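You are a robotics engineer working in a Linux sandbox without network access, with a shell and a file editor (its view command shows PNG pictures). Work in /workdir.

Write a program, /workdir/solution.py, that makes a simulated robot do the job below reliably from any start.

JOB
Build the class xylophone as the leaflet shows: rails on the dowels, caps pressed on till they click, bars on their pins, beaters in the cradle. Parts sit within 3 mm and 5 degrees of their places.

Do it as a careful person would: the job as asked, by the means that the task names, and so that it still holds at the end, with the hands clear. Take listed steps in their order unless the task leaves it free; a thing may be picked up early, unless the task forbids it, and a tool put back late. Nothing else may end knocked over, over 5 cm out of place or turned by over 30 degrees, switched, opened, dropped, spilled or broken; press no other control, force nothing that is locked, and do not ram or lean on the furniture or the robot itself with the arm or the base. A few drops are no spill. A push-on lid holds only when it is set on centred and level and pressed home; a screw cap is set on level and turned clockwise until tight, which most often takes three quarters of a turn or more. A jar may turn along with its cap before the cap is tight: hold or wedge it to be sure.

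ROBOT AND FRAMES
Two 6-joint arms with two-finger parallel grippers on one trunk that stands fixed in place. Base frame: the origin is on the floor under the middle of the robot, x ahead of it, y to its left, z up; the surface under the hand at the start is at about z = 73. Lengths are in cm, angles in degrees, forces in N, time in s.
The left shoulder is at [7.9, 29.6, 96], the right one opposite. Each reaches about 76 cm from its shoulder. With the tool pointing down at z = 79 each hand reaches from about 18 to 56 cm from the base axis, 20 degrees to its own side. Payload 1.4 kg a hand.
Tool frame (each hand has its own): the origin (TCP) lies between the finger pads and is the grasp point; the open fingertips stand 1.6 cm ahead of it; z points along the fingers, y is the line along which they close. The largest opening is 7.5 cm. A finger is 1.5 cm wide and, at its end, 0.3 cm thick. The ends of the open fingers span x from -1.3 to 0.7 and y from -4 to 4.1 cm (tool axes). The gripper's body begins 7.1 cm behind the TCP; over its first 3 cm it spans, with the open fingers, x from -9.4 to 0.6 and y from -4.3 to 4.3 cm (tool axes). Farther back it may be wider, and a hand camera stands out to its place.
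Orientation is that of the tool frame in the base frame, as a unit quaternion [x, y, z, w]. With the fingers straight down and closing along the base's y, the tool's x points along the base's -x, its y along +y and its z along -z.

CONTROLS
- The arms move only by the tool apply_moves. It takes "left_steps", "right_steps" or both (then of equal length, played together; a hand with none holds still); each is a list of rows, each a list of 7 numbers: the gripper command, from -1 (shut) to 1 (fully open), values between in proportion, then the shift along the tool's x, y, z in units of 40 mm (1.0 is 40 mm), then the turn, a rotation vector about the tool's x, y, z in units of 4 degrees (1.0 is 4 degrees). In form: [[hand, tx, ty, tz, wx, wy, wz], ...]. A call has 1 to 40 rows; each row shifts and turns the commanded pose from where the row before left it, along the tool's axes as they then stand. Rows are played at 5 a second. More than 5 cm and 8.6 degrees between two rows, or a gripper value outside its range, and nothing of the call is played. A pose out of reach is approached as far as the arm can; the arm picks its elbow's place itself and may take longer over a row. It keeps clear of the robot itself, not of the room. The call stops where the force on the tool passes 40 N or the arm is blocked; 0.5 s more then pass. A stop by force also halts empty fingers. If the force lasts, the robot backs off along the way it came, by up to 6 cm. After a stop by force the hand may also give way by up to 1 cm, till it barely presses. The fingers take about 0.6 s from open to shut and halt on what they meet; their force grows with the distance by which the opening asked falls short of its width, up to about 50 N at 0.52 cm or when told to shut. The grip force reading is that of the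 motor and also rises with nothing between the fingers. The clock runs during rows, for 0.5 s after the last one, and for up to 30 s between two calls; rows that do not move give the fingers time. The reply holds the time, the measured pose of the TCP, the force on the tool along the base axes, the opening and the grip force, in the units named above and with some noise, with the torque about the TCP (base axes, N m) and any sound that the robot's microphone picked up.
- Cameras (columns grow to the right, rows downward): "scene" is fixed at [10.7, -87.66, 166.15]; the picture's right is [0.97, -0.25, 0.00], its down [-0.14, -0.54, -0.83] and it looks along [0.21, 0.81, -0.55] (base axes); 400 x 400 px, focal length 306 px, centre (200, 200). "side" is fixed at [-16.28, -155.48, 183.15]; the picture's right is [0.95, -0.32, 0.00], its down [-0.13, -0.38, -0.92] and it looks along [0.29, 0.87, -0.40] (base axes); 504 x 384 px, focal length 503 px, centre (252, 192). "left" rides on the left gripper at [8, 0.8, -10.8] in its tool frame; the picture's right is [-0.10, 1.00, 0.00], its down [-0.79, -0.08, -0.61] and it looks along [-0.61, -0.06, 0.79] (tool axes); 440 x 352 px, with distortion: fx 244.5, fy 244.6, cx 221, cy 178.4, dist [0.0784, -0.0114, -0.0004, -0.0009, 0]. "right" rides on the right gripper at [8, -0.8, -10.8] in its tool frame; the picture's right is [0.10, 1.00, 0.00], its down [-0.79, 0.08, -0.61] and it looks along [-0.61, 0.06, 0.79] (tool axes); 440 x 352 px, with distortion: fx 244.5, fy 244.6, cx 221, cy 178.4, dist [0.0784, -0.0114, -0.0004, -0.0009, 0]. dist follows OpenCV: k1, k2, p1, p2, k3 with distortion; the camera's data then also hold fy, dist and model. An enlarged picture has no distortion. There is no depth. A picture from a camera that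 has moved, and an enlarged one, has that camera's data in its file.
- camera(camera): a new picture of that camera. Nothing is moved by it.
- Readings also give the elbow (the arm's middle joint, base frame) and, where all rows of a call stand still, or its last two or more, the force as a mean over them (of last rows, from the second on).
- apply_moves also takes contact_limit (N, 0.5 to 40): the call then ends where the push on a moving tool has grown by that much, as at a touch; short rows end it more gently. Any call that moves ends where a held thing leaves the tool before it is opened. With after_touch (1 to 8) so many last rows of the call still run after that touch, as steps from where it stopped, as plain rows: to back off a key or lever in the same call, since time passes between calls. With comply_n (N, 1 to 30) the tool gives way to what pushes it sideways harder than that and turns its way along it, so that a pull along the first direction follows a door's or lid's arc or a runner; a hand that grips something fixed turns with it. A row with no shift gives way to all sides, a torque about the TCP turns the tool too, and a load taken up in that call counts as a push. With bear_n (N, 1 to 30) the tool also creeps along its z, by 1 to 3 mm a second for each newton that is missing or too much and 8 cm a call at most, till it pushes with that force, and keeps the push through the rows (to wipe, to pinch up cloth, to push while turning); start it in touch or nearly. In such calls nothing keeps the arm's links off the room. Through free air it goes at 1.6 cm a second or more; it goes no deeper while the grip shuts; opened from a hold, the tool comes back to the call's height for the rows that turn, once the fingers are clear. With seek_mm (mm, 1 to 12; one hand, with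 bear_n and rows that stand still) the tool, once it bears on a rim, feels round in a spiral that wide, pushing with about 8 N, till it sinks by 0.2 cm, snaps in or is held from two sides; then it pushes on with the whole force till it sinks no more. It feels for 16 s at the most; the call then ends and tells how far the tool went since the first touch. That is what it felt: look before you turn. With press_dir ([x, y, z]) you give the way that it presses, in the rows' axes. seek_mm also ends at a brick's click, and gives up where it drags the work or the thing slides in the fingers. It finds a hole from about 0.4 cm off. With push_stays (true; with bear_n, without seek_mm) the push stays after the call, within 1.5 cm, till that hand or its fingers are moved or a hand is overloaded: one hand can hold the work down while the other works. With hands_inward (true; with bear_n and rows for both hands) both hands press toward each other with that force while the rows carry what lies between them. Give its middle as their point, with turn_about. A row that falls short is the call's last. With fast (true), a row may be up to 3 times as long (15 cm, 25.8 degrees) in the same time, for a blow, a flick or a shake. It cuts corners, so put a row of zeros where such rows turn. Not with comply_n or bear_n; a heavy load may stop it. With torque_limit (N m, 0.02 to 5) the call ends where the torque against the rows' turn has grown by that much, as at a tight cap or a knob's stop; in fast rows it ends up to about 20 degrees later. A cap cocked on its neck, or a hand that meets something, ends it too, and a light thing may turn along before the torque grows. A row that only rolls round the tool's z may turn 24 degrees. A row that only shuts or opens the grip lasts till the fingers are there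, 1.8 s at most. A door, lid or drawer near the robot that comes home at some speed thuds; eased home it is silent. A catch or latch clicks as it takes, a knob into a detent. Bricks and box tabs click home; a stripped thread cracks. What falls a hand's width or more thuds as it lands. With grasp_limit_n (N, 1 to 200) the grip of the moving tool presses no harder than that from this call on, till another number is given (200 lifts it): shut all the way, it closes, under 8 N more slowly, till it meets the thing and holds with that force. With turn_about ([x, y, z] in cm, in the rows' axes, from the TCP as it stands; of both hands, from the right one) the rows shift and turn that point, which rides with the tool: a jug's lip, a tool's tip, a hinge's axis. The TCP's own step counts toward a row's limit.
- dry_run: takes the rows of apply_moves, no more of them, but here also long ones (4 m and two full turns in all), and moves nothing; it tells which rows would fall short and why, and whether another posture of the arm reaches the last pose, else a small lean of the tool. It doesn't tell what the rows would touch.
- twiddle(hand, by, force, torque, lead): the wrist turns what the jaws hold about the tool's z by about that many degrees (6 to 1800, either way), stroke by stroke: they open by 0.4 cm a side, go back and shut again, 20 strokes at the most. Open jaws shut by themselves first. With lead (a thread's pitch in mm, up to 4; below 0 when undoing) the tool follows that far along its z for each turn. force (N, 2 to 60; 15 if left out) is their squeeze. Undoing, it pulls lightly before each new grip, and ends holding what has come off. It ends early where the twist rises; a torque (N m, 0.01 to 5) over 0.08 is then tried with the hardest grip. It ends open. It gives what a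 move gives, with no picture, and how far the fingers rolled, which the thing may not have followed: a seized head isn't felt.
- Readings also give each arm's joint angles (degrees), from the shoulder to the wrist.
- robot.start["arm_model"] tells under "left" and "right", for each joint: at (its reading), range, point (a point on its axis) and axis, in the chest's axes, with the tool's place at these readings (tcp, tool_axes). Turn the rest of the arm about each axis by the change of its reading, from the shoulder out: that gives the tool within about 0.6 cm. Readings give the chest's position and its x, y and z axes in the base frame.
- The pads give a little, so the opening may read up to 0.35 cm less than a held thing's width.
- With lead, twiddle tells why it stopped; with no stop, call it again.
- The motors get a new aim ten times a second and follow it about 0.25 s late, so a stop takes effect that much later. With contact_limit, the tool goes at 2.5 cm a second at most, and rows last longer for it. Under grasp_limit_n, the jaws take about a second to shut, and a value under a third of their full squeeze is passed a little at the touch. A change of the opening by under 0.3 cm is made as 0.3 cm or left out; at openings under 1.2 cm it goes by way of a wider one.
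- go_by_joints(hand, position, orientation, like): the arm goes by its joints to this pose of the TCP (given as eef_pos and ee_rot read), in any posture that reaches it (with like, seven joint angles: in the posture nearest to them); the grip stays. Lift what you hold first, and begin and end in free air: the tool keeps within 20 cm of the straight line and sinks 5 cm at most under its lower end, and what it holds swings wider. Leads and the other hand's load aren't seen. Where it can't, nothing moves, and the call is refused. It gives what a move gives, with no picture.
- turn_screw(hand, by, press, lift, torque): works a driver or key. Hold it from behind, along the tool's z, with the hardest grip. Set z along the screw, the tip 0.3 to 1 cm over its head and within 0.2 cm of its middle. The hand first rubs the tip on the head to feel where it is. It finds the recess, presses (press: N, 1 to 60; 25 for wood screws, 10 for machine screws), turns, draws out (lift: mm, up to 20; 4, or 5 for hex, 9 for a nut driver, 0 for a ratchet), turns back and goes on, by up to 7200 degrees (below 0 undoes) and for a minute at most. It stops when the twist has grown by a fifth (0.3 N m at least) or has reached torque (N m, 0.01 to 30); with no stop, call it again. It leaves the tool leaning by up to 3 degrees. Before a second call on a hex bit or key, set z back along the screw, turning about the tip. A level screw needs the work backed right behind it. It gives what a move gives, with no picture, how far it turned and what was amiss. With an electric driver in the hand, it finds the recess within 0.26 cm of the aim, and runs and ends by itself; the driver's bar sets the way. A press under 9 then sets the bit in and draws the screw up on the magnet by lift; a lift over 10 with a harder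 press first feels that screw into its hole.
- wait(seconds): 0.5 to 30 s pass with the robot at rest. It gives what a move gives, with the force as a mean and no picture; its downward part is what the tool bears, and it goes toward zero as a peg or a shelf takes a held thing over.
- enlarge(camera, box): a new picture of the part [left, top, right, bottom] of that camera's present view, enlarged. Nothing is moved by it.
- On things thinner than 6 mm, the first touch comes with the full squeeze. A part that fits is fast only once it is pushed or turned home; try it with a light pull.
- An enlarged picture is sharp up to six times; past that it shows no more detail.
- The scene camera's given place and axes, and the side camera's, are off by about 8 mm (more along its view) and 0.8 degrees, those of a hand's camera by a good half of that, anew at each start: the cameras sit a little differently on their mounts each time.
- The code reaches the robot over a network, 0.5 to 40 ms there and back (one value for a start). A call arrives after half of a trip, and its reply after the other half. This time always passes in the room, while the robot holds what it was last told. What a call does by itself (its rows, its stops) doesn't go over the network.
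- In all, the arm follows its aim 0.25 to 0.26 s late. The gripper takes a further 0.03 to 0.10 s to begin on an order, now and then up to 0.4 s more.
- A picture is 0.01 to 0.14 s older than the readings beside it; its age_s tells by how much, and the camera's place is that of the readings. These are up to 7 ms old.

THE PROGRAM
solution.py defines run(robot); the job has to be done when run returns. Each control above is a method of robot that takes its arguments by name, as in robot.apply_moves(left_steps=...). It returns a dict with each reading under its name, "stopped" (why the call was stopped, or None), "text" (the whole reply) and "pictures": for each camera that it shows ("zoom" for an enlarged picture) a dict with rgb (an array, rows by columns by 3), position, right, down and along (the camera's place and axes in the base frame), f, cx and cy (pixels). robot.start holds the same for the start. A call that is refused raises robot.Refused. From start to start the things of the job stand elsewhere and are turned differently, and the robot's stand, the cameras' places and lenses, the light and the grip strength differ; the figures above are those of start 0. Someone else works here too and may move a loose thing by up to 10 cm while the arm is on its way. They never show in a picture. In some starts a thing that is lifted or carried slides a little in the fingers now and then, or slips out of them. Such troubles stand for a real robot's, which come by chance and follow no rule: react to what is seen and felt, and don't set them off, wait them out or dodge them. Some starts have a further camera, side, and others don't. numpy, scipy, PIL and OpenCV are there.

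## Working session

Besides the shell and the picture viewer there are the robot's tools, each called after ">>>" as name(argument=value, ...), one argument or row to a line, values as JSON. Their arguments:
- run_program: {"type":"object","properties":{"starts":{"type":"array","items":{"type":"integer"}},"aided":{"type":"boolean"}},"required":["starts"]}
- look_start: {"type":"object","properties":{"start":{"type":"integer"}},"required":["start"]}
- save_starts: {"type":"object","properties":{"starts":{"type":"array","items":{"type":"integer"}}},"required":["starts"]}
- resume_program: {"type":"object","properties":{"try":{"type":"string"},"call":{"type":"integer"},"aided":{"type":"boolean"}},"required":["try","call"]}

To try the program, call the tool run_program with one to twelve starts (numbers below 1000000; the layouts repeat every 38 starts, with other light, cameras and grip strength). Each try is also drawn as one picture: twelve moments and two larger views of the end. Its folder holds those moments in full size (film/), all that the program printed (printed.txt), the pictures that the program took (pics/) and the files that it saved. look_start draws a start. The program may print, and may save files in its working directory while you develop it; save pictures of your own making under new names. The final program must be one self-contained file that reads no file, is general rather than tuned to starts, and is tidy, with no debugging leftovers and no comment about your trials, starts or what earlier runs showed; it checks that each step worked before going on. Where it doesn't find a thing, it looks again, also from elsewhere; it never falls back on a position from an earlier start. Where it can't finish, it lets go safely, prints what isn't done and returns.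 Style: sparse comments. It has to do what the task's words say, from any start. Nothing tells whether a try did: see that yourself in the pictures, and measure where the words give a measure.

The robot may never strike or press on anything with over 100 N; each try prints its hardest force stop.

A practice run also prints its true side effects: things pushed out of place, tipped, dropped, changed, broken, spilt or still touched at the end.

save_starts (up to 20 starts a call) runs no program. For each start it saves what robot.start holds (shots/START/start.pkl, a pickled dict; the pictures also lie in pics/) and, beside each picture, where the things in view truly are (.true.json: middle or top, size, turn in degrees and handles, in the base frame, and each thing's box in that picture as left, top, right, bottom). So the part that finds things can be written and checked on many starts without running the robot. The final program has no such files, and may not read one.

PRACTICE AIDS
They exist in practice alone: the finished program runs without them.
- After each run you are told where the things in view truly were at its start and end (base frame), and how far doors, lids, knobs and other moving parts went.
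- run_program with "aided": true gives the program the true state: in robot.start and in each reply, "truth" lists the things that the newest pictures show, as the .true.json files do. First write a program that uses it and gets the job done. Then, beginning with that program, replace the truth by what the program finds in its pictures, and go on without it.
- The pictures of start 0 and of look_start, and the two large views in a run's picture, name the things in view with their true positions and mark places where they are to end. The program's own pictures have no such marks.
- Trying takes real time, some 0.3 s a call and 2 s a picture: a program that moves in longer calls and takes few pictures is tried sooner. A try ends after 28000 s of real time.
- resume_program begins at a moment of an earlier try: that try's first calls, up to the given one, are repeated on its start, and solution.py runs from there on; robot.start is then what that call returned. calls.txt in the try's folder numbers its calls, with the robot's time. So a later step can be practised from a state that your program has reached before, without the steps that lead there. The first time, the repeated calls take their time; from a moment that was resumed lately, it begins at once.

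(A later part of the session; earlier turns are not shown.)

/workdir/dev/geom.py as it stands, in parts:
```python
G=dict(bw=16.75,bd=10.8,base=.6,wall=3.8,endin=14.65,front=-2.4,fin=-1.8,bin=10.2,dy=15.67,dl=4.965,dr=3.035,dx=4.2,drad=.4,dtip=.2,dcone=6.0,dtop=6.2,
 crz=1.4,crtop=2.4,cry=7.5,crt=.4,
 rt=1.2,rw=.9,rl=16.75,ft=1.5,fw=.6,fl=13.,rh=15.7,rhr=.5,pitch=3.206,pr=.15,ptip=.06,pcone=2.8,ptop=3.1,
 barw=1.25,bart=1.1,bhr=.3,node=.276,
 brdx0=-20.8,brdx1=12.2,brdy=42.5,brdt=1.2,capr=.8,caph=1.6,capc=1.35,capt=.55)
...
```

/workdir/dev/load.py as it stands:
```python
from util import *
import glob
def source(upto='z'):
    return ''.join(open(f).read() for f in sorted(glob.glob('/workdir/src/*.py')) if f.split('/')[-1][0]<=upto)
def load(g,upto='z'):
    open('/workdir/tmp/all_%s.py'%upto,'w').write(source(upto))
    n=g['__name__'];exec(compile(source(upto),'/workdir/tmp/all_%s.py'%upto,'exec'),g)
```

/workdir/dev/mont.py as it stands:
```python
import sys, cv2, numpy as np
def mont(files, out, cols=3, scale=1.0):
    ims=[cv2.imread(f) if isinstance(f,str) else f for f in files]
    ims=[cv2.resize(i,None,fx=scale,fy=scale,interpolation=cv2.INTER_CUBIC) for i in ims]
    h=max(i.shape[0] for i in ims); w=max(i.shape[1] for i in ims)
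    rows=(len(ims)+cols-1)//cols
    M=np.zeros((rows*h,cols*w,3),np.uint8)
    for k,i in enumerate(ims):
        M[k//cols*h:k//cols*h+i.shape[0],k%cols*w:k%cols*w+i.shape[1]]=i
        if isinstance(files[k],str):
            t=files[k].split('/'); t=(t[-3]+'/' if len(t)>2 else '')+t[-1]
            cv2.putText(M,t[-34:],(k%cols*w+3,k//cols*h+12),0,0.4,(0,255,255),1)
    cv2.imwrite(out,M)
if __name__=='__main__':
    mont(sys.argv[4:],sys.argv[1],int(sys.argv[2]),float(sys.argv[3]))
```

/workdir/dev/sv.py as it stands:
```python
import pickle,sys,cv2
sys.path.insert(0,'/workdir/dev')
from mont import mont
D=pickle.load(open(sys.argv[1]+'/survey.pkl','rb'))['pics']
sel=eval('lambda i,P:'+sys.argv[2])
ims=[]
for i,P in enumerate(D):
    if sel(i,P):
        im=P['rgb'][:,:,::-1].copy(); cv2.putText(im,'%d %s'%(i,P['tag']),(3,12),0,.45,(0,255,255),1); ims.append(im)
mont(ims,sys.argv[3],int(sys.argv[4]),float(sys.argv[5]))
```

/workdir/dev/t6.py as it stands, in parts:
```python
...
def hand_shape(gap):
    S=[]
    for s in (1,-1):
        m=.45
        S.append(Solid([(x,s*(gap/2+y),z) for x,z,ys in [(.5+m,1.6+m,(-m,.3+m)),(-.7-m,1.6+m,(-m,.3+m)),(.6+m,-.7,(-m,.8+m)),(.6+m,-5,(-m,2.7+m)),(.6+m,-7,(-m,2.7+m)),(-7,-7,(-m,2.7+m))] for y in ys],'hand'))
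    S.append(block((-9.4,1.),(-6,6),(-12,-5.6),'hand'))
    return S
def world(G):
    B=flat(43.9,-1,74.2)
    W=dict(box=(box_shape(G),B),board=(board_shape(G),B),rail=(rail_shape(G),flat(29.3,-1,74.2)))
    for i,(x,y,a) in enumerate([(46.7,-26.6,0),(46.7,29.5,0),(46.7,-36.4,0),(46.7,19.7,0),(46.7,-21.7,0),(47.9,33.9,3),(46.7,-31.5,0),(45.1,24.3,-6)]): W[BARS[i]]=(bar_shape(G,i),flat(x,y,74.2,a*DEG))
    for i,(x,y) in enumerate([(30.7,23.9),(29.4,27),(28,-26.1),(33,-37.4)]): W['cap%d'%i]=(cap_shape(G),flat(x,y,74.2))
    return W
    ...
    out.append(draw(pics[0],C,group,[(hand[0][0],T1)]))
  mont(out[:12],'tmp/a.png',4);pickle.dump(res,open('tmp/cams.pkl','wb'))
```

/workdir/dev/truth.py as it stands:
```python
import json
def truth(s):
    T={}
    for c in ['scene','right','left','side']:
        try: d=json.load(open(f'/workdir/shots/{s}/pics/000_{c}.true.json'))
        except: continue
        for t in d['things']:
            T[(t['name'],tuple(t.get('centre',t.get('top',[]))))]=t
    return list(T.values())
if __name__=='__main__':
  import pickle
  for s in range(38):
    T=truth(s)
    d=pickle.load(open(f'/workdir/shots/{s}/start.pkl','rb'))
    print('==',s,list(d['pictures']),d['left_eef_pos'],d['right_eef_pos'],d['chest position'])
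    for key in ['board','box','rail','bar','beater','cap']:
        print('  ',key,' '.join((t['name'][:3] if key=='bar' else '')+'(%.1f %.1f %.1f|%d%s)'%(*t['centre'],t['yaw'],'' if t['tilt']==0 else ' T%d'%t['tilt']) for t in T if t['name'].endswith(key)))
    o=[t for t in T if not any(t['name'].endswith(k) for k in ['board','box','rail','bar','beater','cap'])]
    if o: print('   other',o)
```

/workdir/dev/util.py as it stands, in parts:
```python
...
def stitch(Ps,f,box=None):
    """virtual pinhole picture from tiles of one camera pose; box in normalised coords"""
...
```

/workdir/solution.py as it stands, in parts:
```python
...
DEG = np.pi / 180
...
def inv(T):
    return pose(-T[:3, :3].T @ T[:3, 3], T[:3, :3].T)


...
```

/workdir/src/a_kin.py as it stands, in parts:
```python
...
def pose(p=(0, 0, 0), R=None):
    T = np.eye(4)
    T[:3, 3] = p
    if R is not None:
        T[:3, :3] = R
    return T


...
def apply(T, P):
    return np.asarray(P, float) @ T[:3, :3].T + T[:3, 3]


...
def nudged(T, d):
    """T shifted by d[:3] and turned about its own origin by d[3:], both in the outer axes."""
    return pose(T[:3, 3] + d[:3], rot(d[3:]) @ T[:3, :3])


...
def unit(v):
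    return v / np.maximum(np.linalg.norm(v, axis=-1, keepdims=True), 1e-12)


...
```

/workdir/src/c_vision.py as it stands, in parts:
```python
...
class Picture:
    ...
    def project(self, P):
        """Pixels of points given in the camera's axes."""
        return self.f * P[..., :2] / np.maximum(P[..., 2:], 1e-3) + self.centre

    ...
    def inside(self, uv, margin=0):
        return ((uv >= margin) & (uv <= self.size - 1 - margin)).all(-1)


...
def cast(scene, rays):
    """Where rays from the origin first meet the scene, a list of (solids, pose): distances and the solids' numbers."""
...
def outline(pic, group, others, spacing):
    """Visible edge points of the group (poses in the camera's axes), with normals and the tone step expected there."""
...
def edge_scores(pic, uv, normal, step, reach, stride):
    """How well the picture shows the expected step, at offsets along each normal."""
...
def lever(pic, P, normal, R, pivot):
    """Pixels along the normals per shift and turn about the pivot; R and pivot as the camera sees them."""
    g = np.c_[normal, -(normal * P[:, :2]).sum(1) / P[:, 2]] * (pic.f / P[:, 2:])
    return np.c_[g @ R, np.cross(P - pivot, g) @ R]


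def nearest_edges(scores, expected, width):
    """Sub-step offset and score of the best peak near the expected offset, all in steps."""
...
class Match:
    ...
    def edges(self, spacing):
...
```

View /workdir/tmp/a.png

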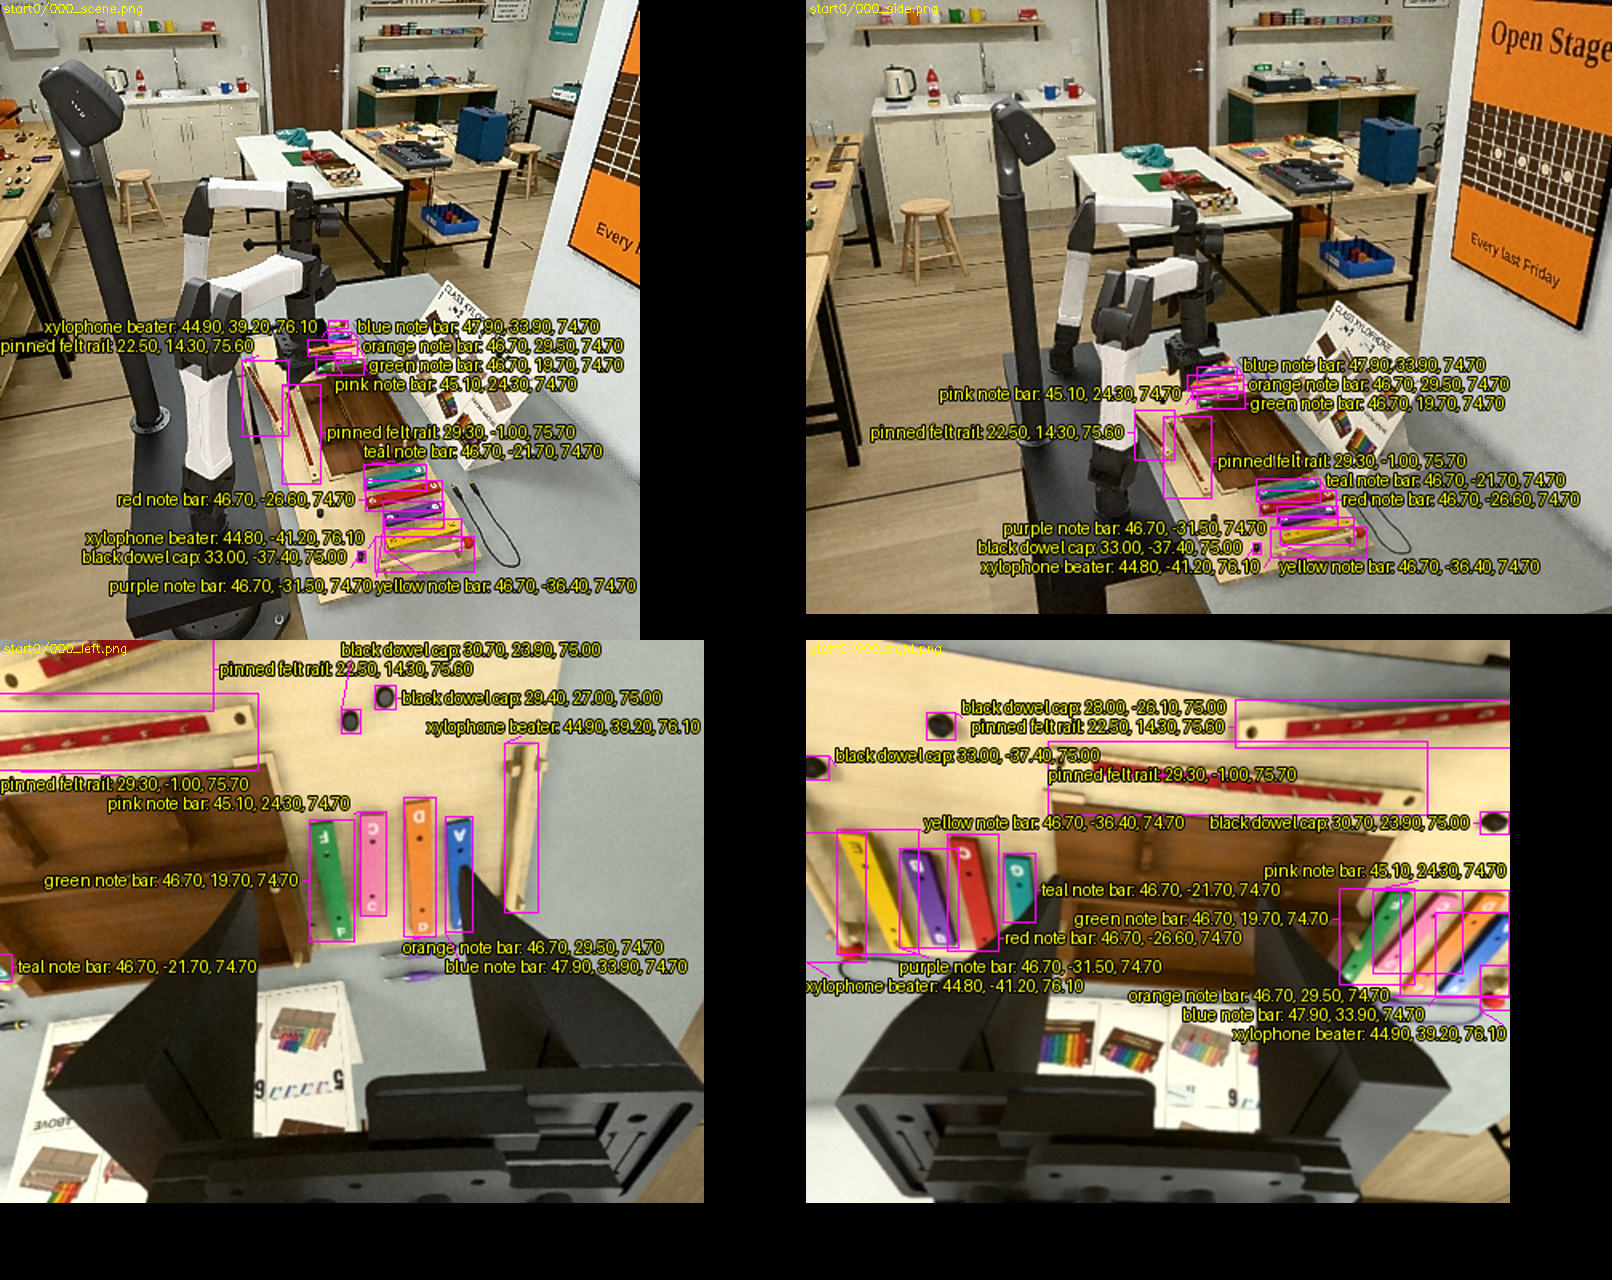

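View /workdir/tmp/b.png

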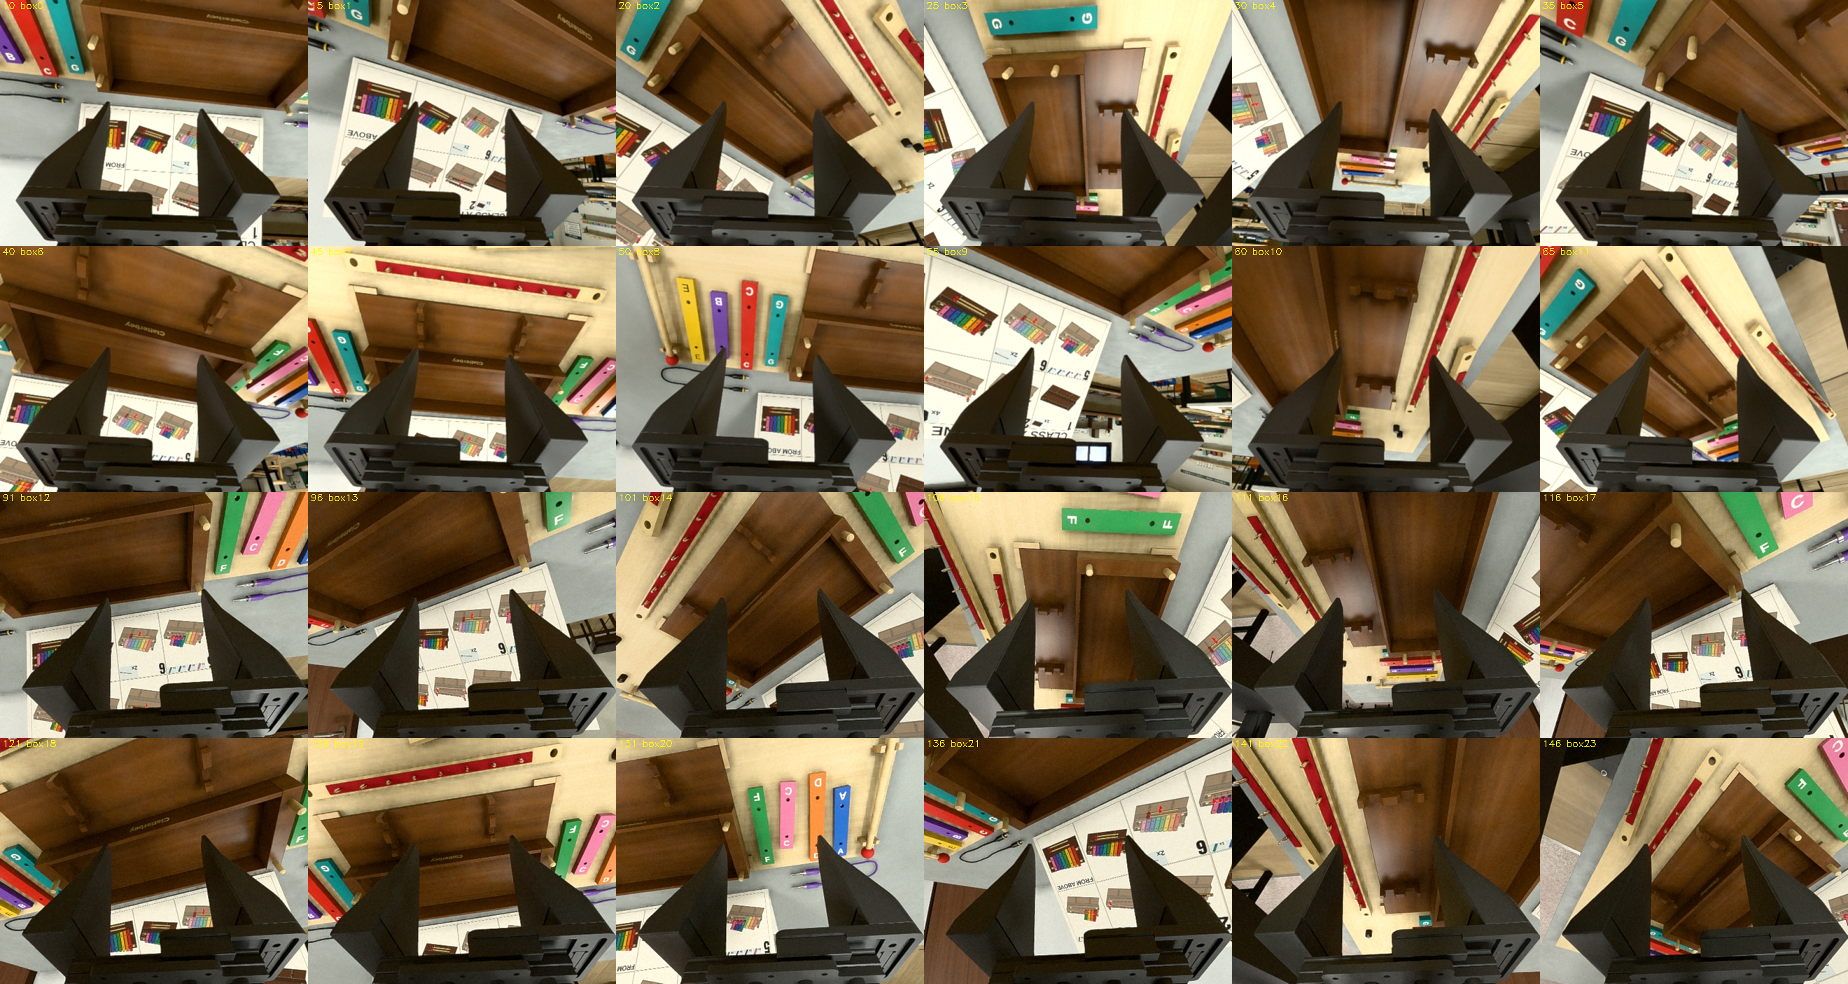

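```bash
cd /workdir; cat > dev/t7.py <<'E'
# bundle adjust geometry
from t6 import *
from scipy.spatial import cKDTree
import json,os
cams=pickle.load(open('tmp/cams.pkl','rb'))
if os.path.exists('tmp/G.json'): G.update(json.load(open('tmp/G.json')))
keys=[k for k in G if k not in ('brdt',)]
sig={k:.3 for k in keys}
for k in ('bw','bd','rl','rw','barw','bart','dtop','ptop','capr','caph'): sig[k]=.03
for k in ('node',): sig[k]=.01
G0=dict(G)
offs={n:np.zeros(6) for n in world(G)}
def pts(G,offs):
    W=world(G);group=[(s,nudged(T,offs[n])) for n,(s,T) in W.items()]
    return group,np.vstack([apply(T,np.vstack([x.edges[:,0] for x in s])) for s,T in group]),np.concatenate([[i]*sum(len(x.edges) for x in s) for i,(s,T) in enumerate(group)])
names=list(offs)[2:]
for it in range(int(sys.argv[1])):
    reach,stride,width=[(9,1.5,3),(8,1,2),(6,1,1.5)][min(it//2,2)]
    group,P0,own=pts(G,offs);dP=[]
    for k in keys:
        e=2e-4 if k!='node' else 2e-5
        for sg in (1,-1):
            P1=pts({**G,k:G[k]+sg*e},offs)[1]
            if len(P1)==len(P0): break
        d,j=cKDTree(P1).query(P0);v=(P1[j]-P0)/e*sg;v[d>3e-3]=0;dP.append(v)
    for i,n in enumerate(names):
        m=(own==i+2)[:,None];c=group[i+2][1][:3,3]
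        dP+=[m*X,m*Y,m*np.cross(Z,P0-c)]
    dP=np.stack(dP,-1);ng=dP.shape[-1];N=ng+6*24+2
    H=np.zeros((N,N));b=np.zeros(N);st=[]
    for k in range(24):
        Ps=[P for P in D if P['tag']=='box%d'%k];C=cams[k];V=inv(C);T=C@inv(Picture(Ps[0]).read)@Ps[0]['T']
        for P_ in Ps[1:]:
            pic=Picture(P_)
            P,n,step,idx=outline(pic,[(s,V@t) for s,t in group],[(hand_shape(7.5),V@T)],3)
            if len(P)<3: continue
            sc=edge_scores(pic,pic.project(P),n,step,reach,stride)
            Jc=lever(pic,P,n,V[:3,:3],np.zeros(3))
            J=np.zeros((len(P),N));J[:,:ng]=np.einsum('ni,nik->nk',Jc[:,:3],dP[idx]);J[:,ng+6*k:ng+6*k+6]=Jc
            J[:,-1-(k<12)]=((pic.project(P)-pic.centre)*n).sum(1)
            at,s=nearest_edges(sc,np.zeros(len(P)),np.full((len(P),1),width*1.5));at=at*stride
            w=np.clip(s/.4-.25,0,1)/(1+(at/width/stride)**2)**2
            H+=J.T@(w[:,None]*J);b+=J.T@(w*at);st.append(np.c_[at,s])
    pr=np.r_[[sig[k] for k in keys],[.05,.05,.5*DEG]*len(names),[3,3,3,.1,.1,.1]*24,[1e-6]*2]
    cur=np.r_[[G[k]-G0[k] for k in keys],np.concatenate([offs[n][[0,1,5]] for n in names]),np.zeros(6*24+2)]
    Cv=np.linalg.inv(H+np.diag(pr**-2.));d=Cv@(b-cur/pr**2)
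    pr2=pr.copy();pr2[-2:]=.01;d2=np.linalg.solve(H+np.diag(pr2**-2.),b-cur/pr2**2)
    for i,k in enumerate(keys): G[k]+=d[i]
    for i,n in enumerate(names): offs[n][[0,1,5]]+=d[len(keys)+3*i:][:3]
    for k in range(24):
        c=pose(cams[k][:3,3]);cams[k]=inv(nudged(c,d[ng+6*k:][:6])@inv(c))@cams[k]
    st=np.vstack(st);g=st[:,1]>.2
    print(it,'n',len(st),'found',g.mean(),'med',np.median(np.abs(st[g,0])),'<1.5',(np.abs(st[g,0])<1.5).mean(),'focal',d2[-2:]*100,flush=True)
print({k:'%.3f(%.3f)'%(G[k],Cv[i,i]**.5) for i,k in enumerate(keys)});print({n:offs[n][[0,1,5]].round(3) for n in names})
json.dump(G,open('tmp/G.json','w'));pickle.dump(cams,open('tmp/cams.pkl','wb'));pickle.dump(offs,open('tmp/offs.pkl','wb'))
E
time python3 dev/t7.py 10
```

```text
0 n 23910 found 0.9415307402760351 med 0.4795856773853302 <1.5 0.7582622601279317 focal [-0.078 -0.114]
1 n 23484 found 0.9468148526656447 med 0.29507913440465927 <1.5 0.8844614346750619 focal [ 0.035 -0.021]
2 n 23469 found 0.929055349610124 med 0.3130718767642975 <1.5 0.9088699321225463 focal [-0.059  0.072]
3 n 23451 found 0.928830327064944 med 0.2704140245914459 <1.5 0.9082269764025342 focal [-0.067  0.082]
4 n 23472 found 0.9222477845944104 med 0.25779852271080017 <1.5 0.915877488797524 focal [-0.051  0.071]
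5 n 23456 found 0.9224079126875853 med 0.238364115357399 <1.5 0.911859863190978 focal [-0.063  0.027]
6 n 23530 found 0.9218019549511263 med 0.228577621281147 <1.5 0.9114338404794836 focal [-0.073 -0.012]
7 n 23514 found 0.9205154376116356 med 0.2256907820701599 <1.5 0.9112035112035112 focal [-0.089 -0.035]
8 n 23523 found 0.9201207328997152 med 0.22375322878360748 <1.5 0.9118462391424875 focal [-0.095 -0.052]
9 n 23509 found 0.9201582372708325 med 0.22332030534744263 <1.5 0.909532174556213 focal [-0.1   -0.061]
{'bw': '16.790(0.007)', 'bd': '10.799(0.004)', 'base': '0.672(0.006)', 'wall': '3.935(0.005)', 'endin': '14.617(0.291)', 'front': '-2.337(0.005)', 'fin': '-1.800(0.300)', 'bin': '9.953(0.068)', 'dy': '15.737(0.007)', 'dl': '4.997(0.005)', 'dr': '3.049(0.004)', 'dx': '4.251(0.005)', 'drad': '0.418(0.001)', 'dtip': '0.242(0.020)', 'dcone': '5.973(0.010)', 'dtop': '6.189(0.022)', 'crz': '1.331(0.261)', 'crtop': '3.111(0.024)', 'cry': '7.536(0.014)', 'crt': '0.365(0.009)', 'rt': '1.078(0.012)', 'rw': '0.900(0.030)', 'rl': '16.750(0.030)', 'ft': '1.360(0.012)', 'fw': '0.539(0.003)', 'fl': '12.980(0.011)', 'rh': '15.761(0.009)', 'rhr': '0.459(0.003)', 'pitch': '3.223(0.002)', 'pr': '0.206(0.002)', 'ptip': '0.090(0.010)', 'pcone': '2.659(0.020)', 'ptop': '3.050(0.023)', 'barw': '1.224(0.001)', 'bart': '1.021(0.004)', 'bhr': '0.277(0.004)', 'node': '0.277(0.000)', 'brdx0': '-20.800(0.300)', 'brdx1': '12.200(0.300)', 'brdy': '42.500(0.300)', 'capr': '0.758(0.009)', 'caph': '1.590(0.027)', 'capc': '1.262(0.050)', 'capt': '0.493(0.040)'}
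{'rail': array([-0.039,  0.011, -0.001]), 'red': array([ 0.061, -0.106, -0.004]), 'orange': array([0.021, 0.072, 0.002]), 'yellow': array([-0.042, -0.053, -0.006]), 'green': array([0.038, 0.07 , 0.002]), 'teal': array([ 0.032, -0.083, -0.003]), 'blue': array([-0.013,  0.085,  0.012]), 'purple': array([ 0.012, -0.122, -0.008]), 'pink': array([ 0.028,  0.094, -0.004]), 'cap0': array([-0.001, -0.02 , -0.   ]), 'cap1': array([-0.006, -0.009,  0.   ]), 'cap2': array([-0.011,  0.024, -0.   ]), 'cap3': array([-0.021, -0.025, -0.   ])}
real	1m17.996s
user	1m31.869s
sys	0m0.889s
```

```bash
cd /workdir; cat > dev/t8.py <<'E'
from t6 import *
import json
cams=pickle.load(open('tmp/cams.pkl','rb'));G.update(json.load(open('tmp/G.json')));offs=pickle.load(open('tmp/offs.pkl','rb'))
W=world(G);group=[(s,nudged(T,offs[n])) for n,(s,T) in W.items()]
def view(k,f=700,box=None,gam=.6):
    Ps=[P for P in D if P['tag']=='box%d'%k];Q=stitch(Ps[1:],f,box);Q['rgb']=(255*(Q['rgb']/255)**gam).astype(np.uint8)
    return Picture(Q)
def wire(pic,C,group,im=None,col=(0,255,0)):
    im=pic.rgb[:,:,::-1].copy() if im is None else im;V=inv(C)
    sc=[(s,V@T) for s,T in group]
    E=np.vstack([apply(T,np.vstack([x.edges[::3,0] for x in s])) for s,T in sc]);E=E[(E[:,2]>2)&pic.inside(pic.project(E))]
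    d,_=cast(sc,unit(E));E=E[d>np.linalg.norm(E,axis=1)-.05]
    for u,v in pic.project(E): cv2.circle(im,(int(u*8+.5),int(v*8+.5)),5,col,-1,cv2.LINE_AA,3)
    return im
if __name__=='__main__':
    out=[]
    for k in map(int,sys.argv[1:]):
        p=view(k,560,(-.85,-.7,.85,.35));out.append(wire(p,cams[k],group))
    mont(out,'tmp/a.png',2)
E
python3 dev/t8.py 3 4 15 16
```

```text
(no output)
```

View /workdir/tmp/a.png

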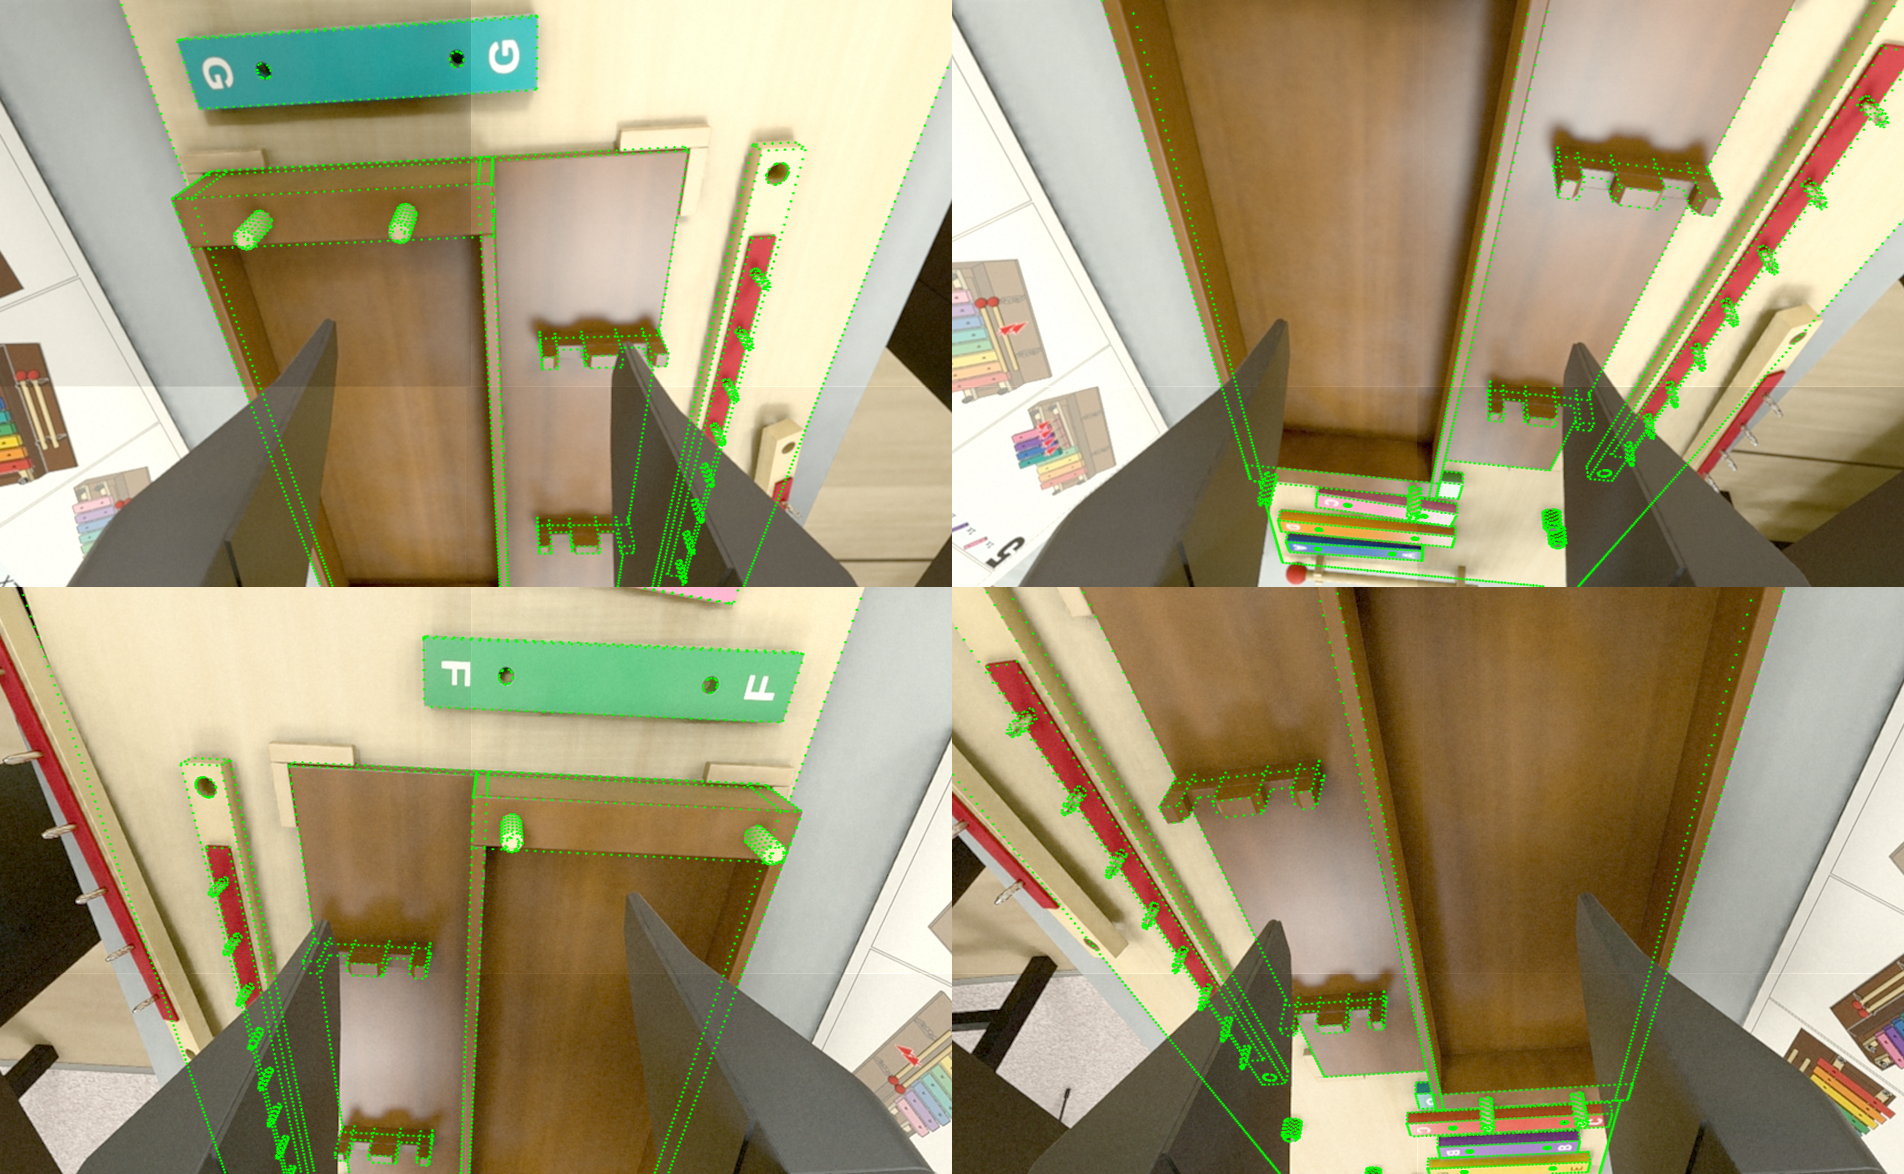

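```bash
cd /workdir; cat > dev/t9.py <<'E'
from t8 import *
def rect(k,o,u,v,w,h,s=60,gam=.5):
    p=view(k,560,None,gam);a,b=np.meshgrid(np.arange(int(w*s))/s,np.arange(int(h*s))/s)
    P=np.array(o)+(43.9,-1,74.2)+a[...,None]*u+b[...,None]*v
    uv=p.project(apply(inv(cams[k]),P)).astype(np.float32)
    im=cv2.remap(p.rgb[:,:,::-1],uv[...,0],uv[...,1],cv2.INTER_CUBIC).copy()
    for i in range(int(w)+1):
        cv2.putText(im,'%g'%(np.array(o)@np.abs(u)+i*u.sum()),(i*s+2,10),0,.4,(255,0,0),1)
        for j in range(int(h)+1): cv2.drawMarker(im,(i*s,j*s),(255,0,0),0,5)
    for j in range(1,int(h)+1): cv2.putText(im,'%g'%(np.array(o)@np.abs(v)+j*v.sum()),(2,j*s+4),0,.4,(255,0,0),1)
    return im
if __name__=='__main__':
  mont([rect(4,(-12,-7.9,4),X,-Z,9,5),rect(10,(-12,-7.9,4),X,-Z,9,5),rect(16,(-12,7.9,4),X,-Z,9,5),
   rect(22,(-12,7.9,4),X,-Z,9,5),rect(10,(-12,7.1,4),X,-Z,9,5),rect(22,(-12,-7.1,4),X,-Z,9,5),
   rect(4,(-12,-10,3.1),X,Y,9,5),rect(10,(-12,-10,3.1),X,Y,9,5),rect(7,(-12,-10,3.1),X,Y,9,5),
   rect(3,(3,-18,3.93),X,Y,9,5),rect(0,(3,-18,3.93),X,Y,9,5),rect(15,(3,13,3.93),X,Y,9,5),
   rect(3,(-4,-18,3.93),X,Y,9,5),rect(2,(-4,-18,3.93),X,Y,9,5),rect(15,(-4,13,3.93),X,Y,9,5),
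   ],'tmp/a.png',3)
E
python3 dev/t9.py
```

```text
(no output)
```

View /workdir/tmp/a.png

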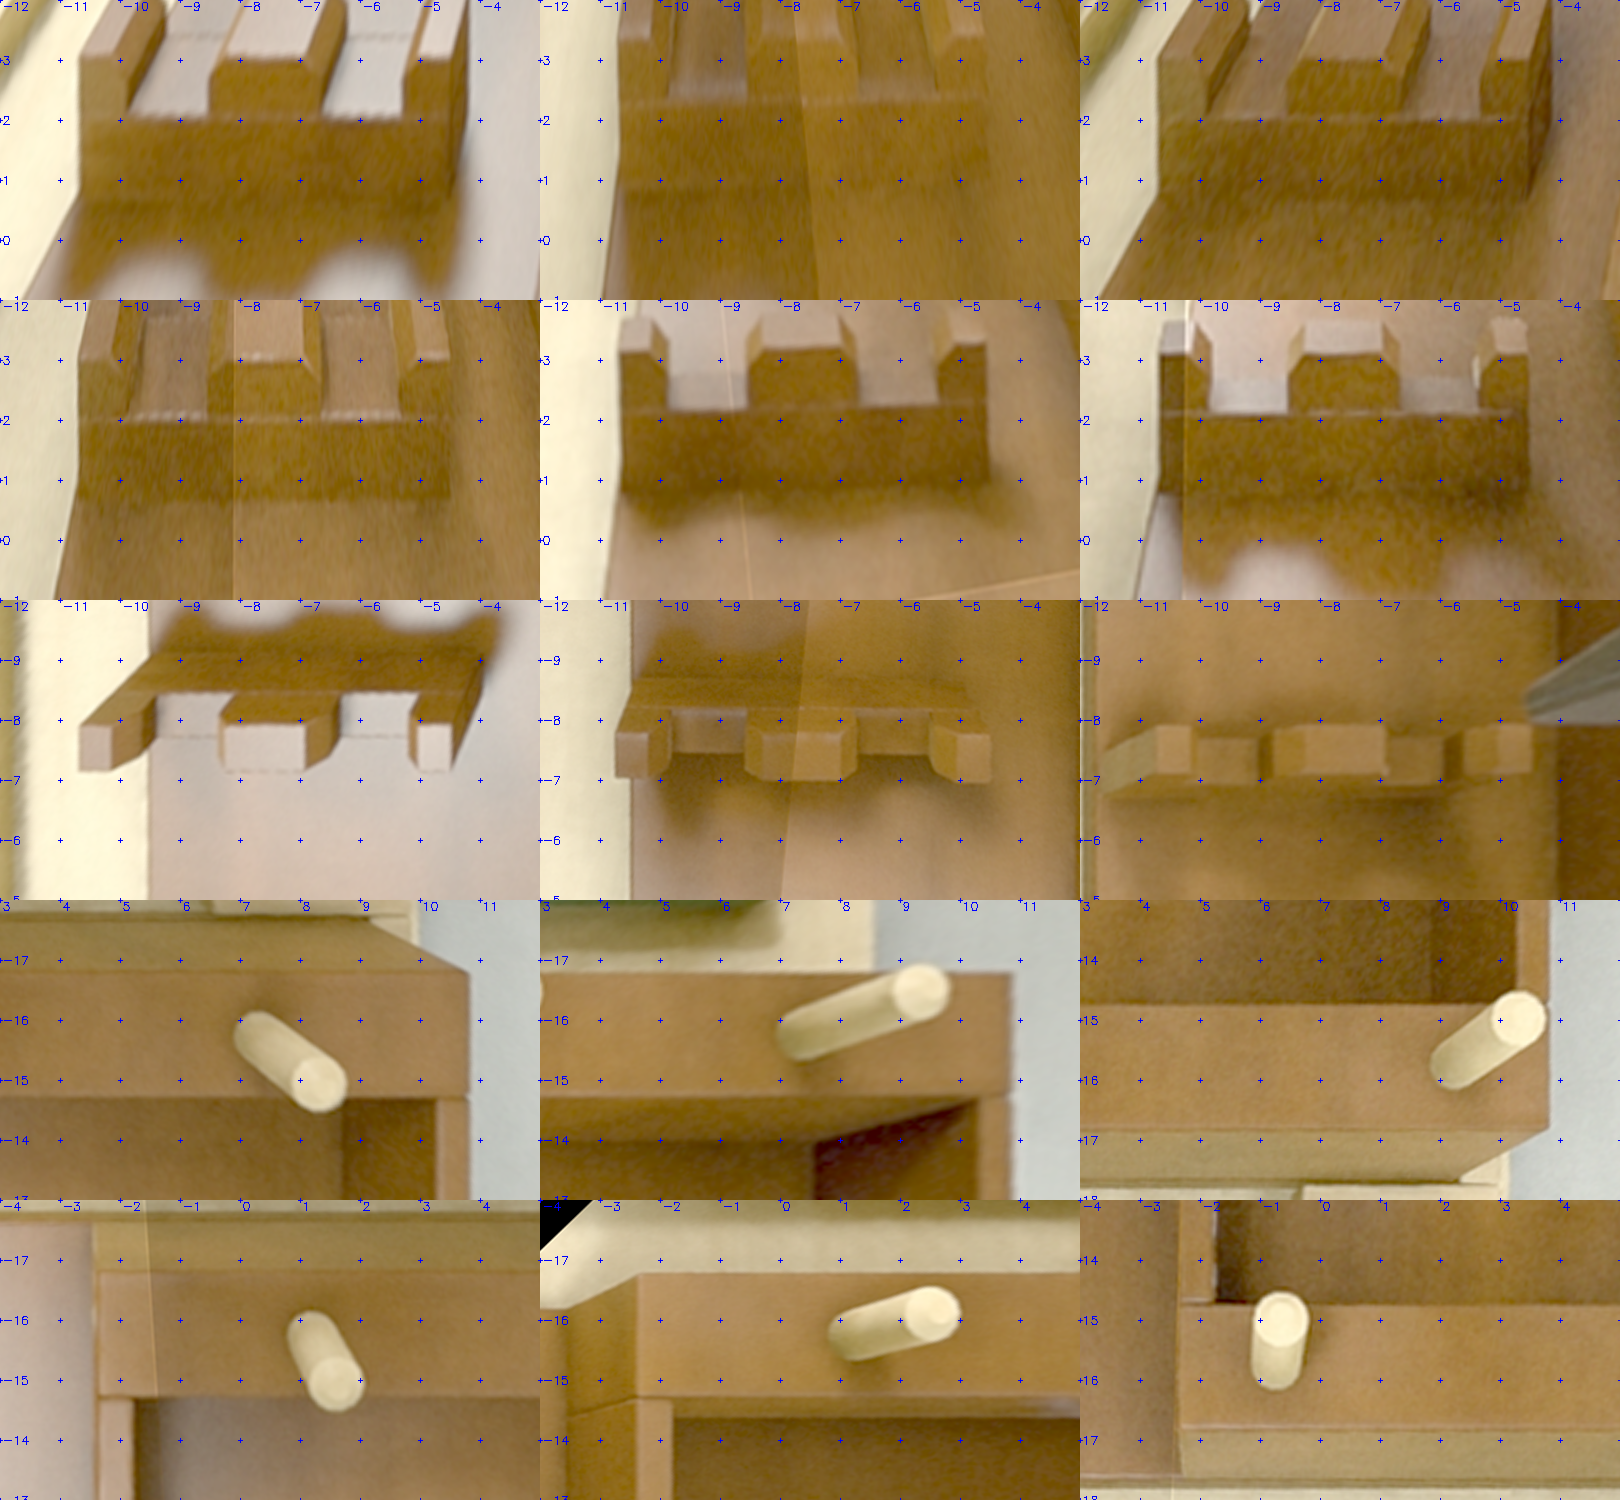

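```bash
cd /workdir; cat > dev/t10.py <<'E'
from t9 import *
mont([rect(8,(-11,-43,1.9),X,Y,25,6,60,.9),rect(20,(-11,37,1.9),X,Y,25,6,60,.9),rect(4,(-11,39.2,4),X,-Z,25,5,60,.9),rect(16,(-11,-39.2,4),X,-Z,25,5,60,.9)],'tmp/a.png',1)
E
python3 dev/t10.py; python3 dev/sv.py runs/007_start0 "not P['tag'].startswith('box')" tmp/b.png 6 0.7; python3 - <<'E'
import sys; sys.path.insert(0,'/workdir/dev')
from truth import truth
for s in (0,1,10):
  for t in truth(s):
    if not any(k in t['name'] for k in ('bar','rail')): print(s,t)
E
```

```text
0 {'name': 'xylophone beater', 'centre': [44.9, 39.2, 76.1], 'size': [2.4, 2.4, 20.5], 'yaw': 91.0, 'tilt': 90, 'foot_top_z': [74.9, 77.3]}
0 {'name': 'xylophone beater', 'centre': [44.8, -41.2, 76.1], 'size': [2.4, 2.4, 20.5], 'yaw': 91.0, 'tilt': 90, 'foot_top_z': [74.9, 77.3], 'box': [290, 329, 350, 348]}
0 {'name': 'black dowel cap', 'centre': [30.7, 23.9, 75.0], 'size': [1.6, 1.6, 1.6], 'yaw': 81.0, 'tilt': 0, 'foot_top_z': [74.2, 75.8]}
0 {'name': 'black dowel cap', 'centre': [29.4, 27.0, 75.0], 'size': [1.6, 1.6, 1.6], 'yaw': -72.0, 'tilt': 0, 'foot_top_z': [74.2, 75.8]}
0 {'name': 'black dowel cap', 'centre': [28.0, -26.1, 75.0], 'size': [1.6, 1.6, 1.6], 'yaw': 169.0, 'tilt': 0, 'foot_top_z': [74.2, 75.8]}
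0 {'name': 'black dowel cap', 'centre': [33.0, -37.4, 75.0], 'size': [1.6, 1.6, 1.6], 'yaw': 25.0, 'tilt': 0, 'foot_top_z': [74.2, 75.8], 'box': [279, 339, 284, 346]}
1 {'name': 'xylophone beater', 'centre': [54.9, 29.2, 76.1], 'size': [2.4, 2.4, 20.5], 'yaw': 90.0, 'tilt': 90, 'foot_top_z': [74.9, 77.3]}
1 {'name': 'xylophone beater', 'centre': [54.8, -51.2, 76.1], 'size': [2.4, 2.4, 20.5], 'yaw': 90.0, 'tilt': 90, 'foot_top_z': [74.9, 77.3], 'box': [345, 302, 384, 337]}
1 {'name': 'black dowel cap', 'centre': [45.1, 25.3, 75.0], 'size': [1.6, 1.6, 1.6], 'yaw': -124.0, 'tilt': 0, 'foot_top_z': [74.2, 75.8]}
1 {'name': 'black dowel cap', 'centre': [34.5, 10.5, 75.0], 'size': [1.6, 1.6, 1.6], 'yaw': -150.0, 'tilt': 0, 'foot_top_z': [74.2, 75.8]}
1 {'name': 'black dowel cap', 'centre': [31.4, -27.6, 73.8], 'size': [1.6, 1.6, 1.6], 'yaw': -102.0, 'tilt': 0, 'foot_top_z': [73.0, 74.6]}
1 {'name': 'xylophone work board', 'centre': [49.6, -11.0, 74.8], 'size': [85.0, 33.0, 3.6], 'yaw': -90.0, 'tilt': 0, 'foot_top_z': [73.0, 76.6], 'box': [165, 225, 389, 367]}
10 {'name': 'xylophone beater', 'centre': [39.9, 39.2, 76.1], 'size': [2.4, 2.4, 20.5], 'yaw': 91.0, 'tilt': 90, 'foot_top_z': [74.9, 77.3], 'box': [225, 208, 251, 216]}
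10 {'name': 'xylophone beater', 'centre': [39.8, -41.2, 76.1], 'size': [2.4, 2.4, 20.5], 'yaw': 91.0, 'tilt': 90, 'foot_top_z': [74.9, 77.3], 'box': [283, 308, 318, 329]}
10 {'name': 'black dowel cap', 'centre': [30.3, 33.5, 75.0], 'size': [1.6, 1.6, 1.6], 'yaw': 170.0, 'tilt': 0, 'foot_top_z': [74.2, 75.8]}
10 {'name': 'black dowel cap', 'centre': [31.0, -36.8, 75.0], 'size': [1.6, 1.6, 1.6], 'yaw': -164.0, 'tilt': 0, 'foot_top_z': [74.2, 75.8]}
10 {'name': 'xylophone sound box', 'centre': [38.9, -1.0, 77.3], 'size': [33.5, 21.6, 6.2], 'yaw': -90.0, 'tilt': 0, 'foot_top_z': [74.2, 80.4], 'box': [242, 247, 293, 288]}
10 {'name': 'xylophone work board', 'centre': [34.6, -1.0, 74.8], 'size': [85.0, 33.0, 3.6], 'yaw': -90.0, 'tilt': 0, 'foot_top_z': [73.0, 76.6], 'box': [209, 208, 321, 346]}
```

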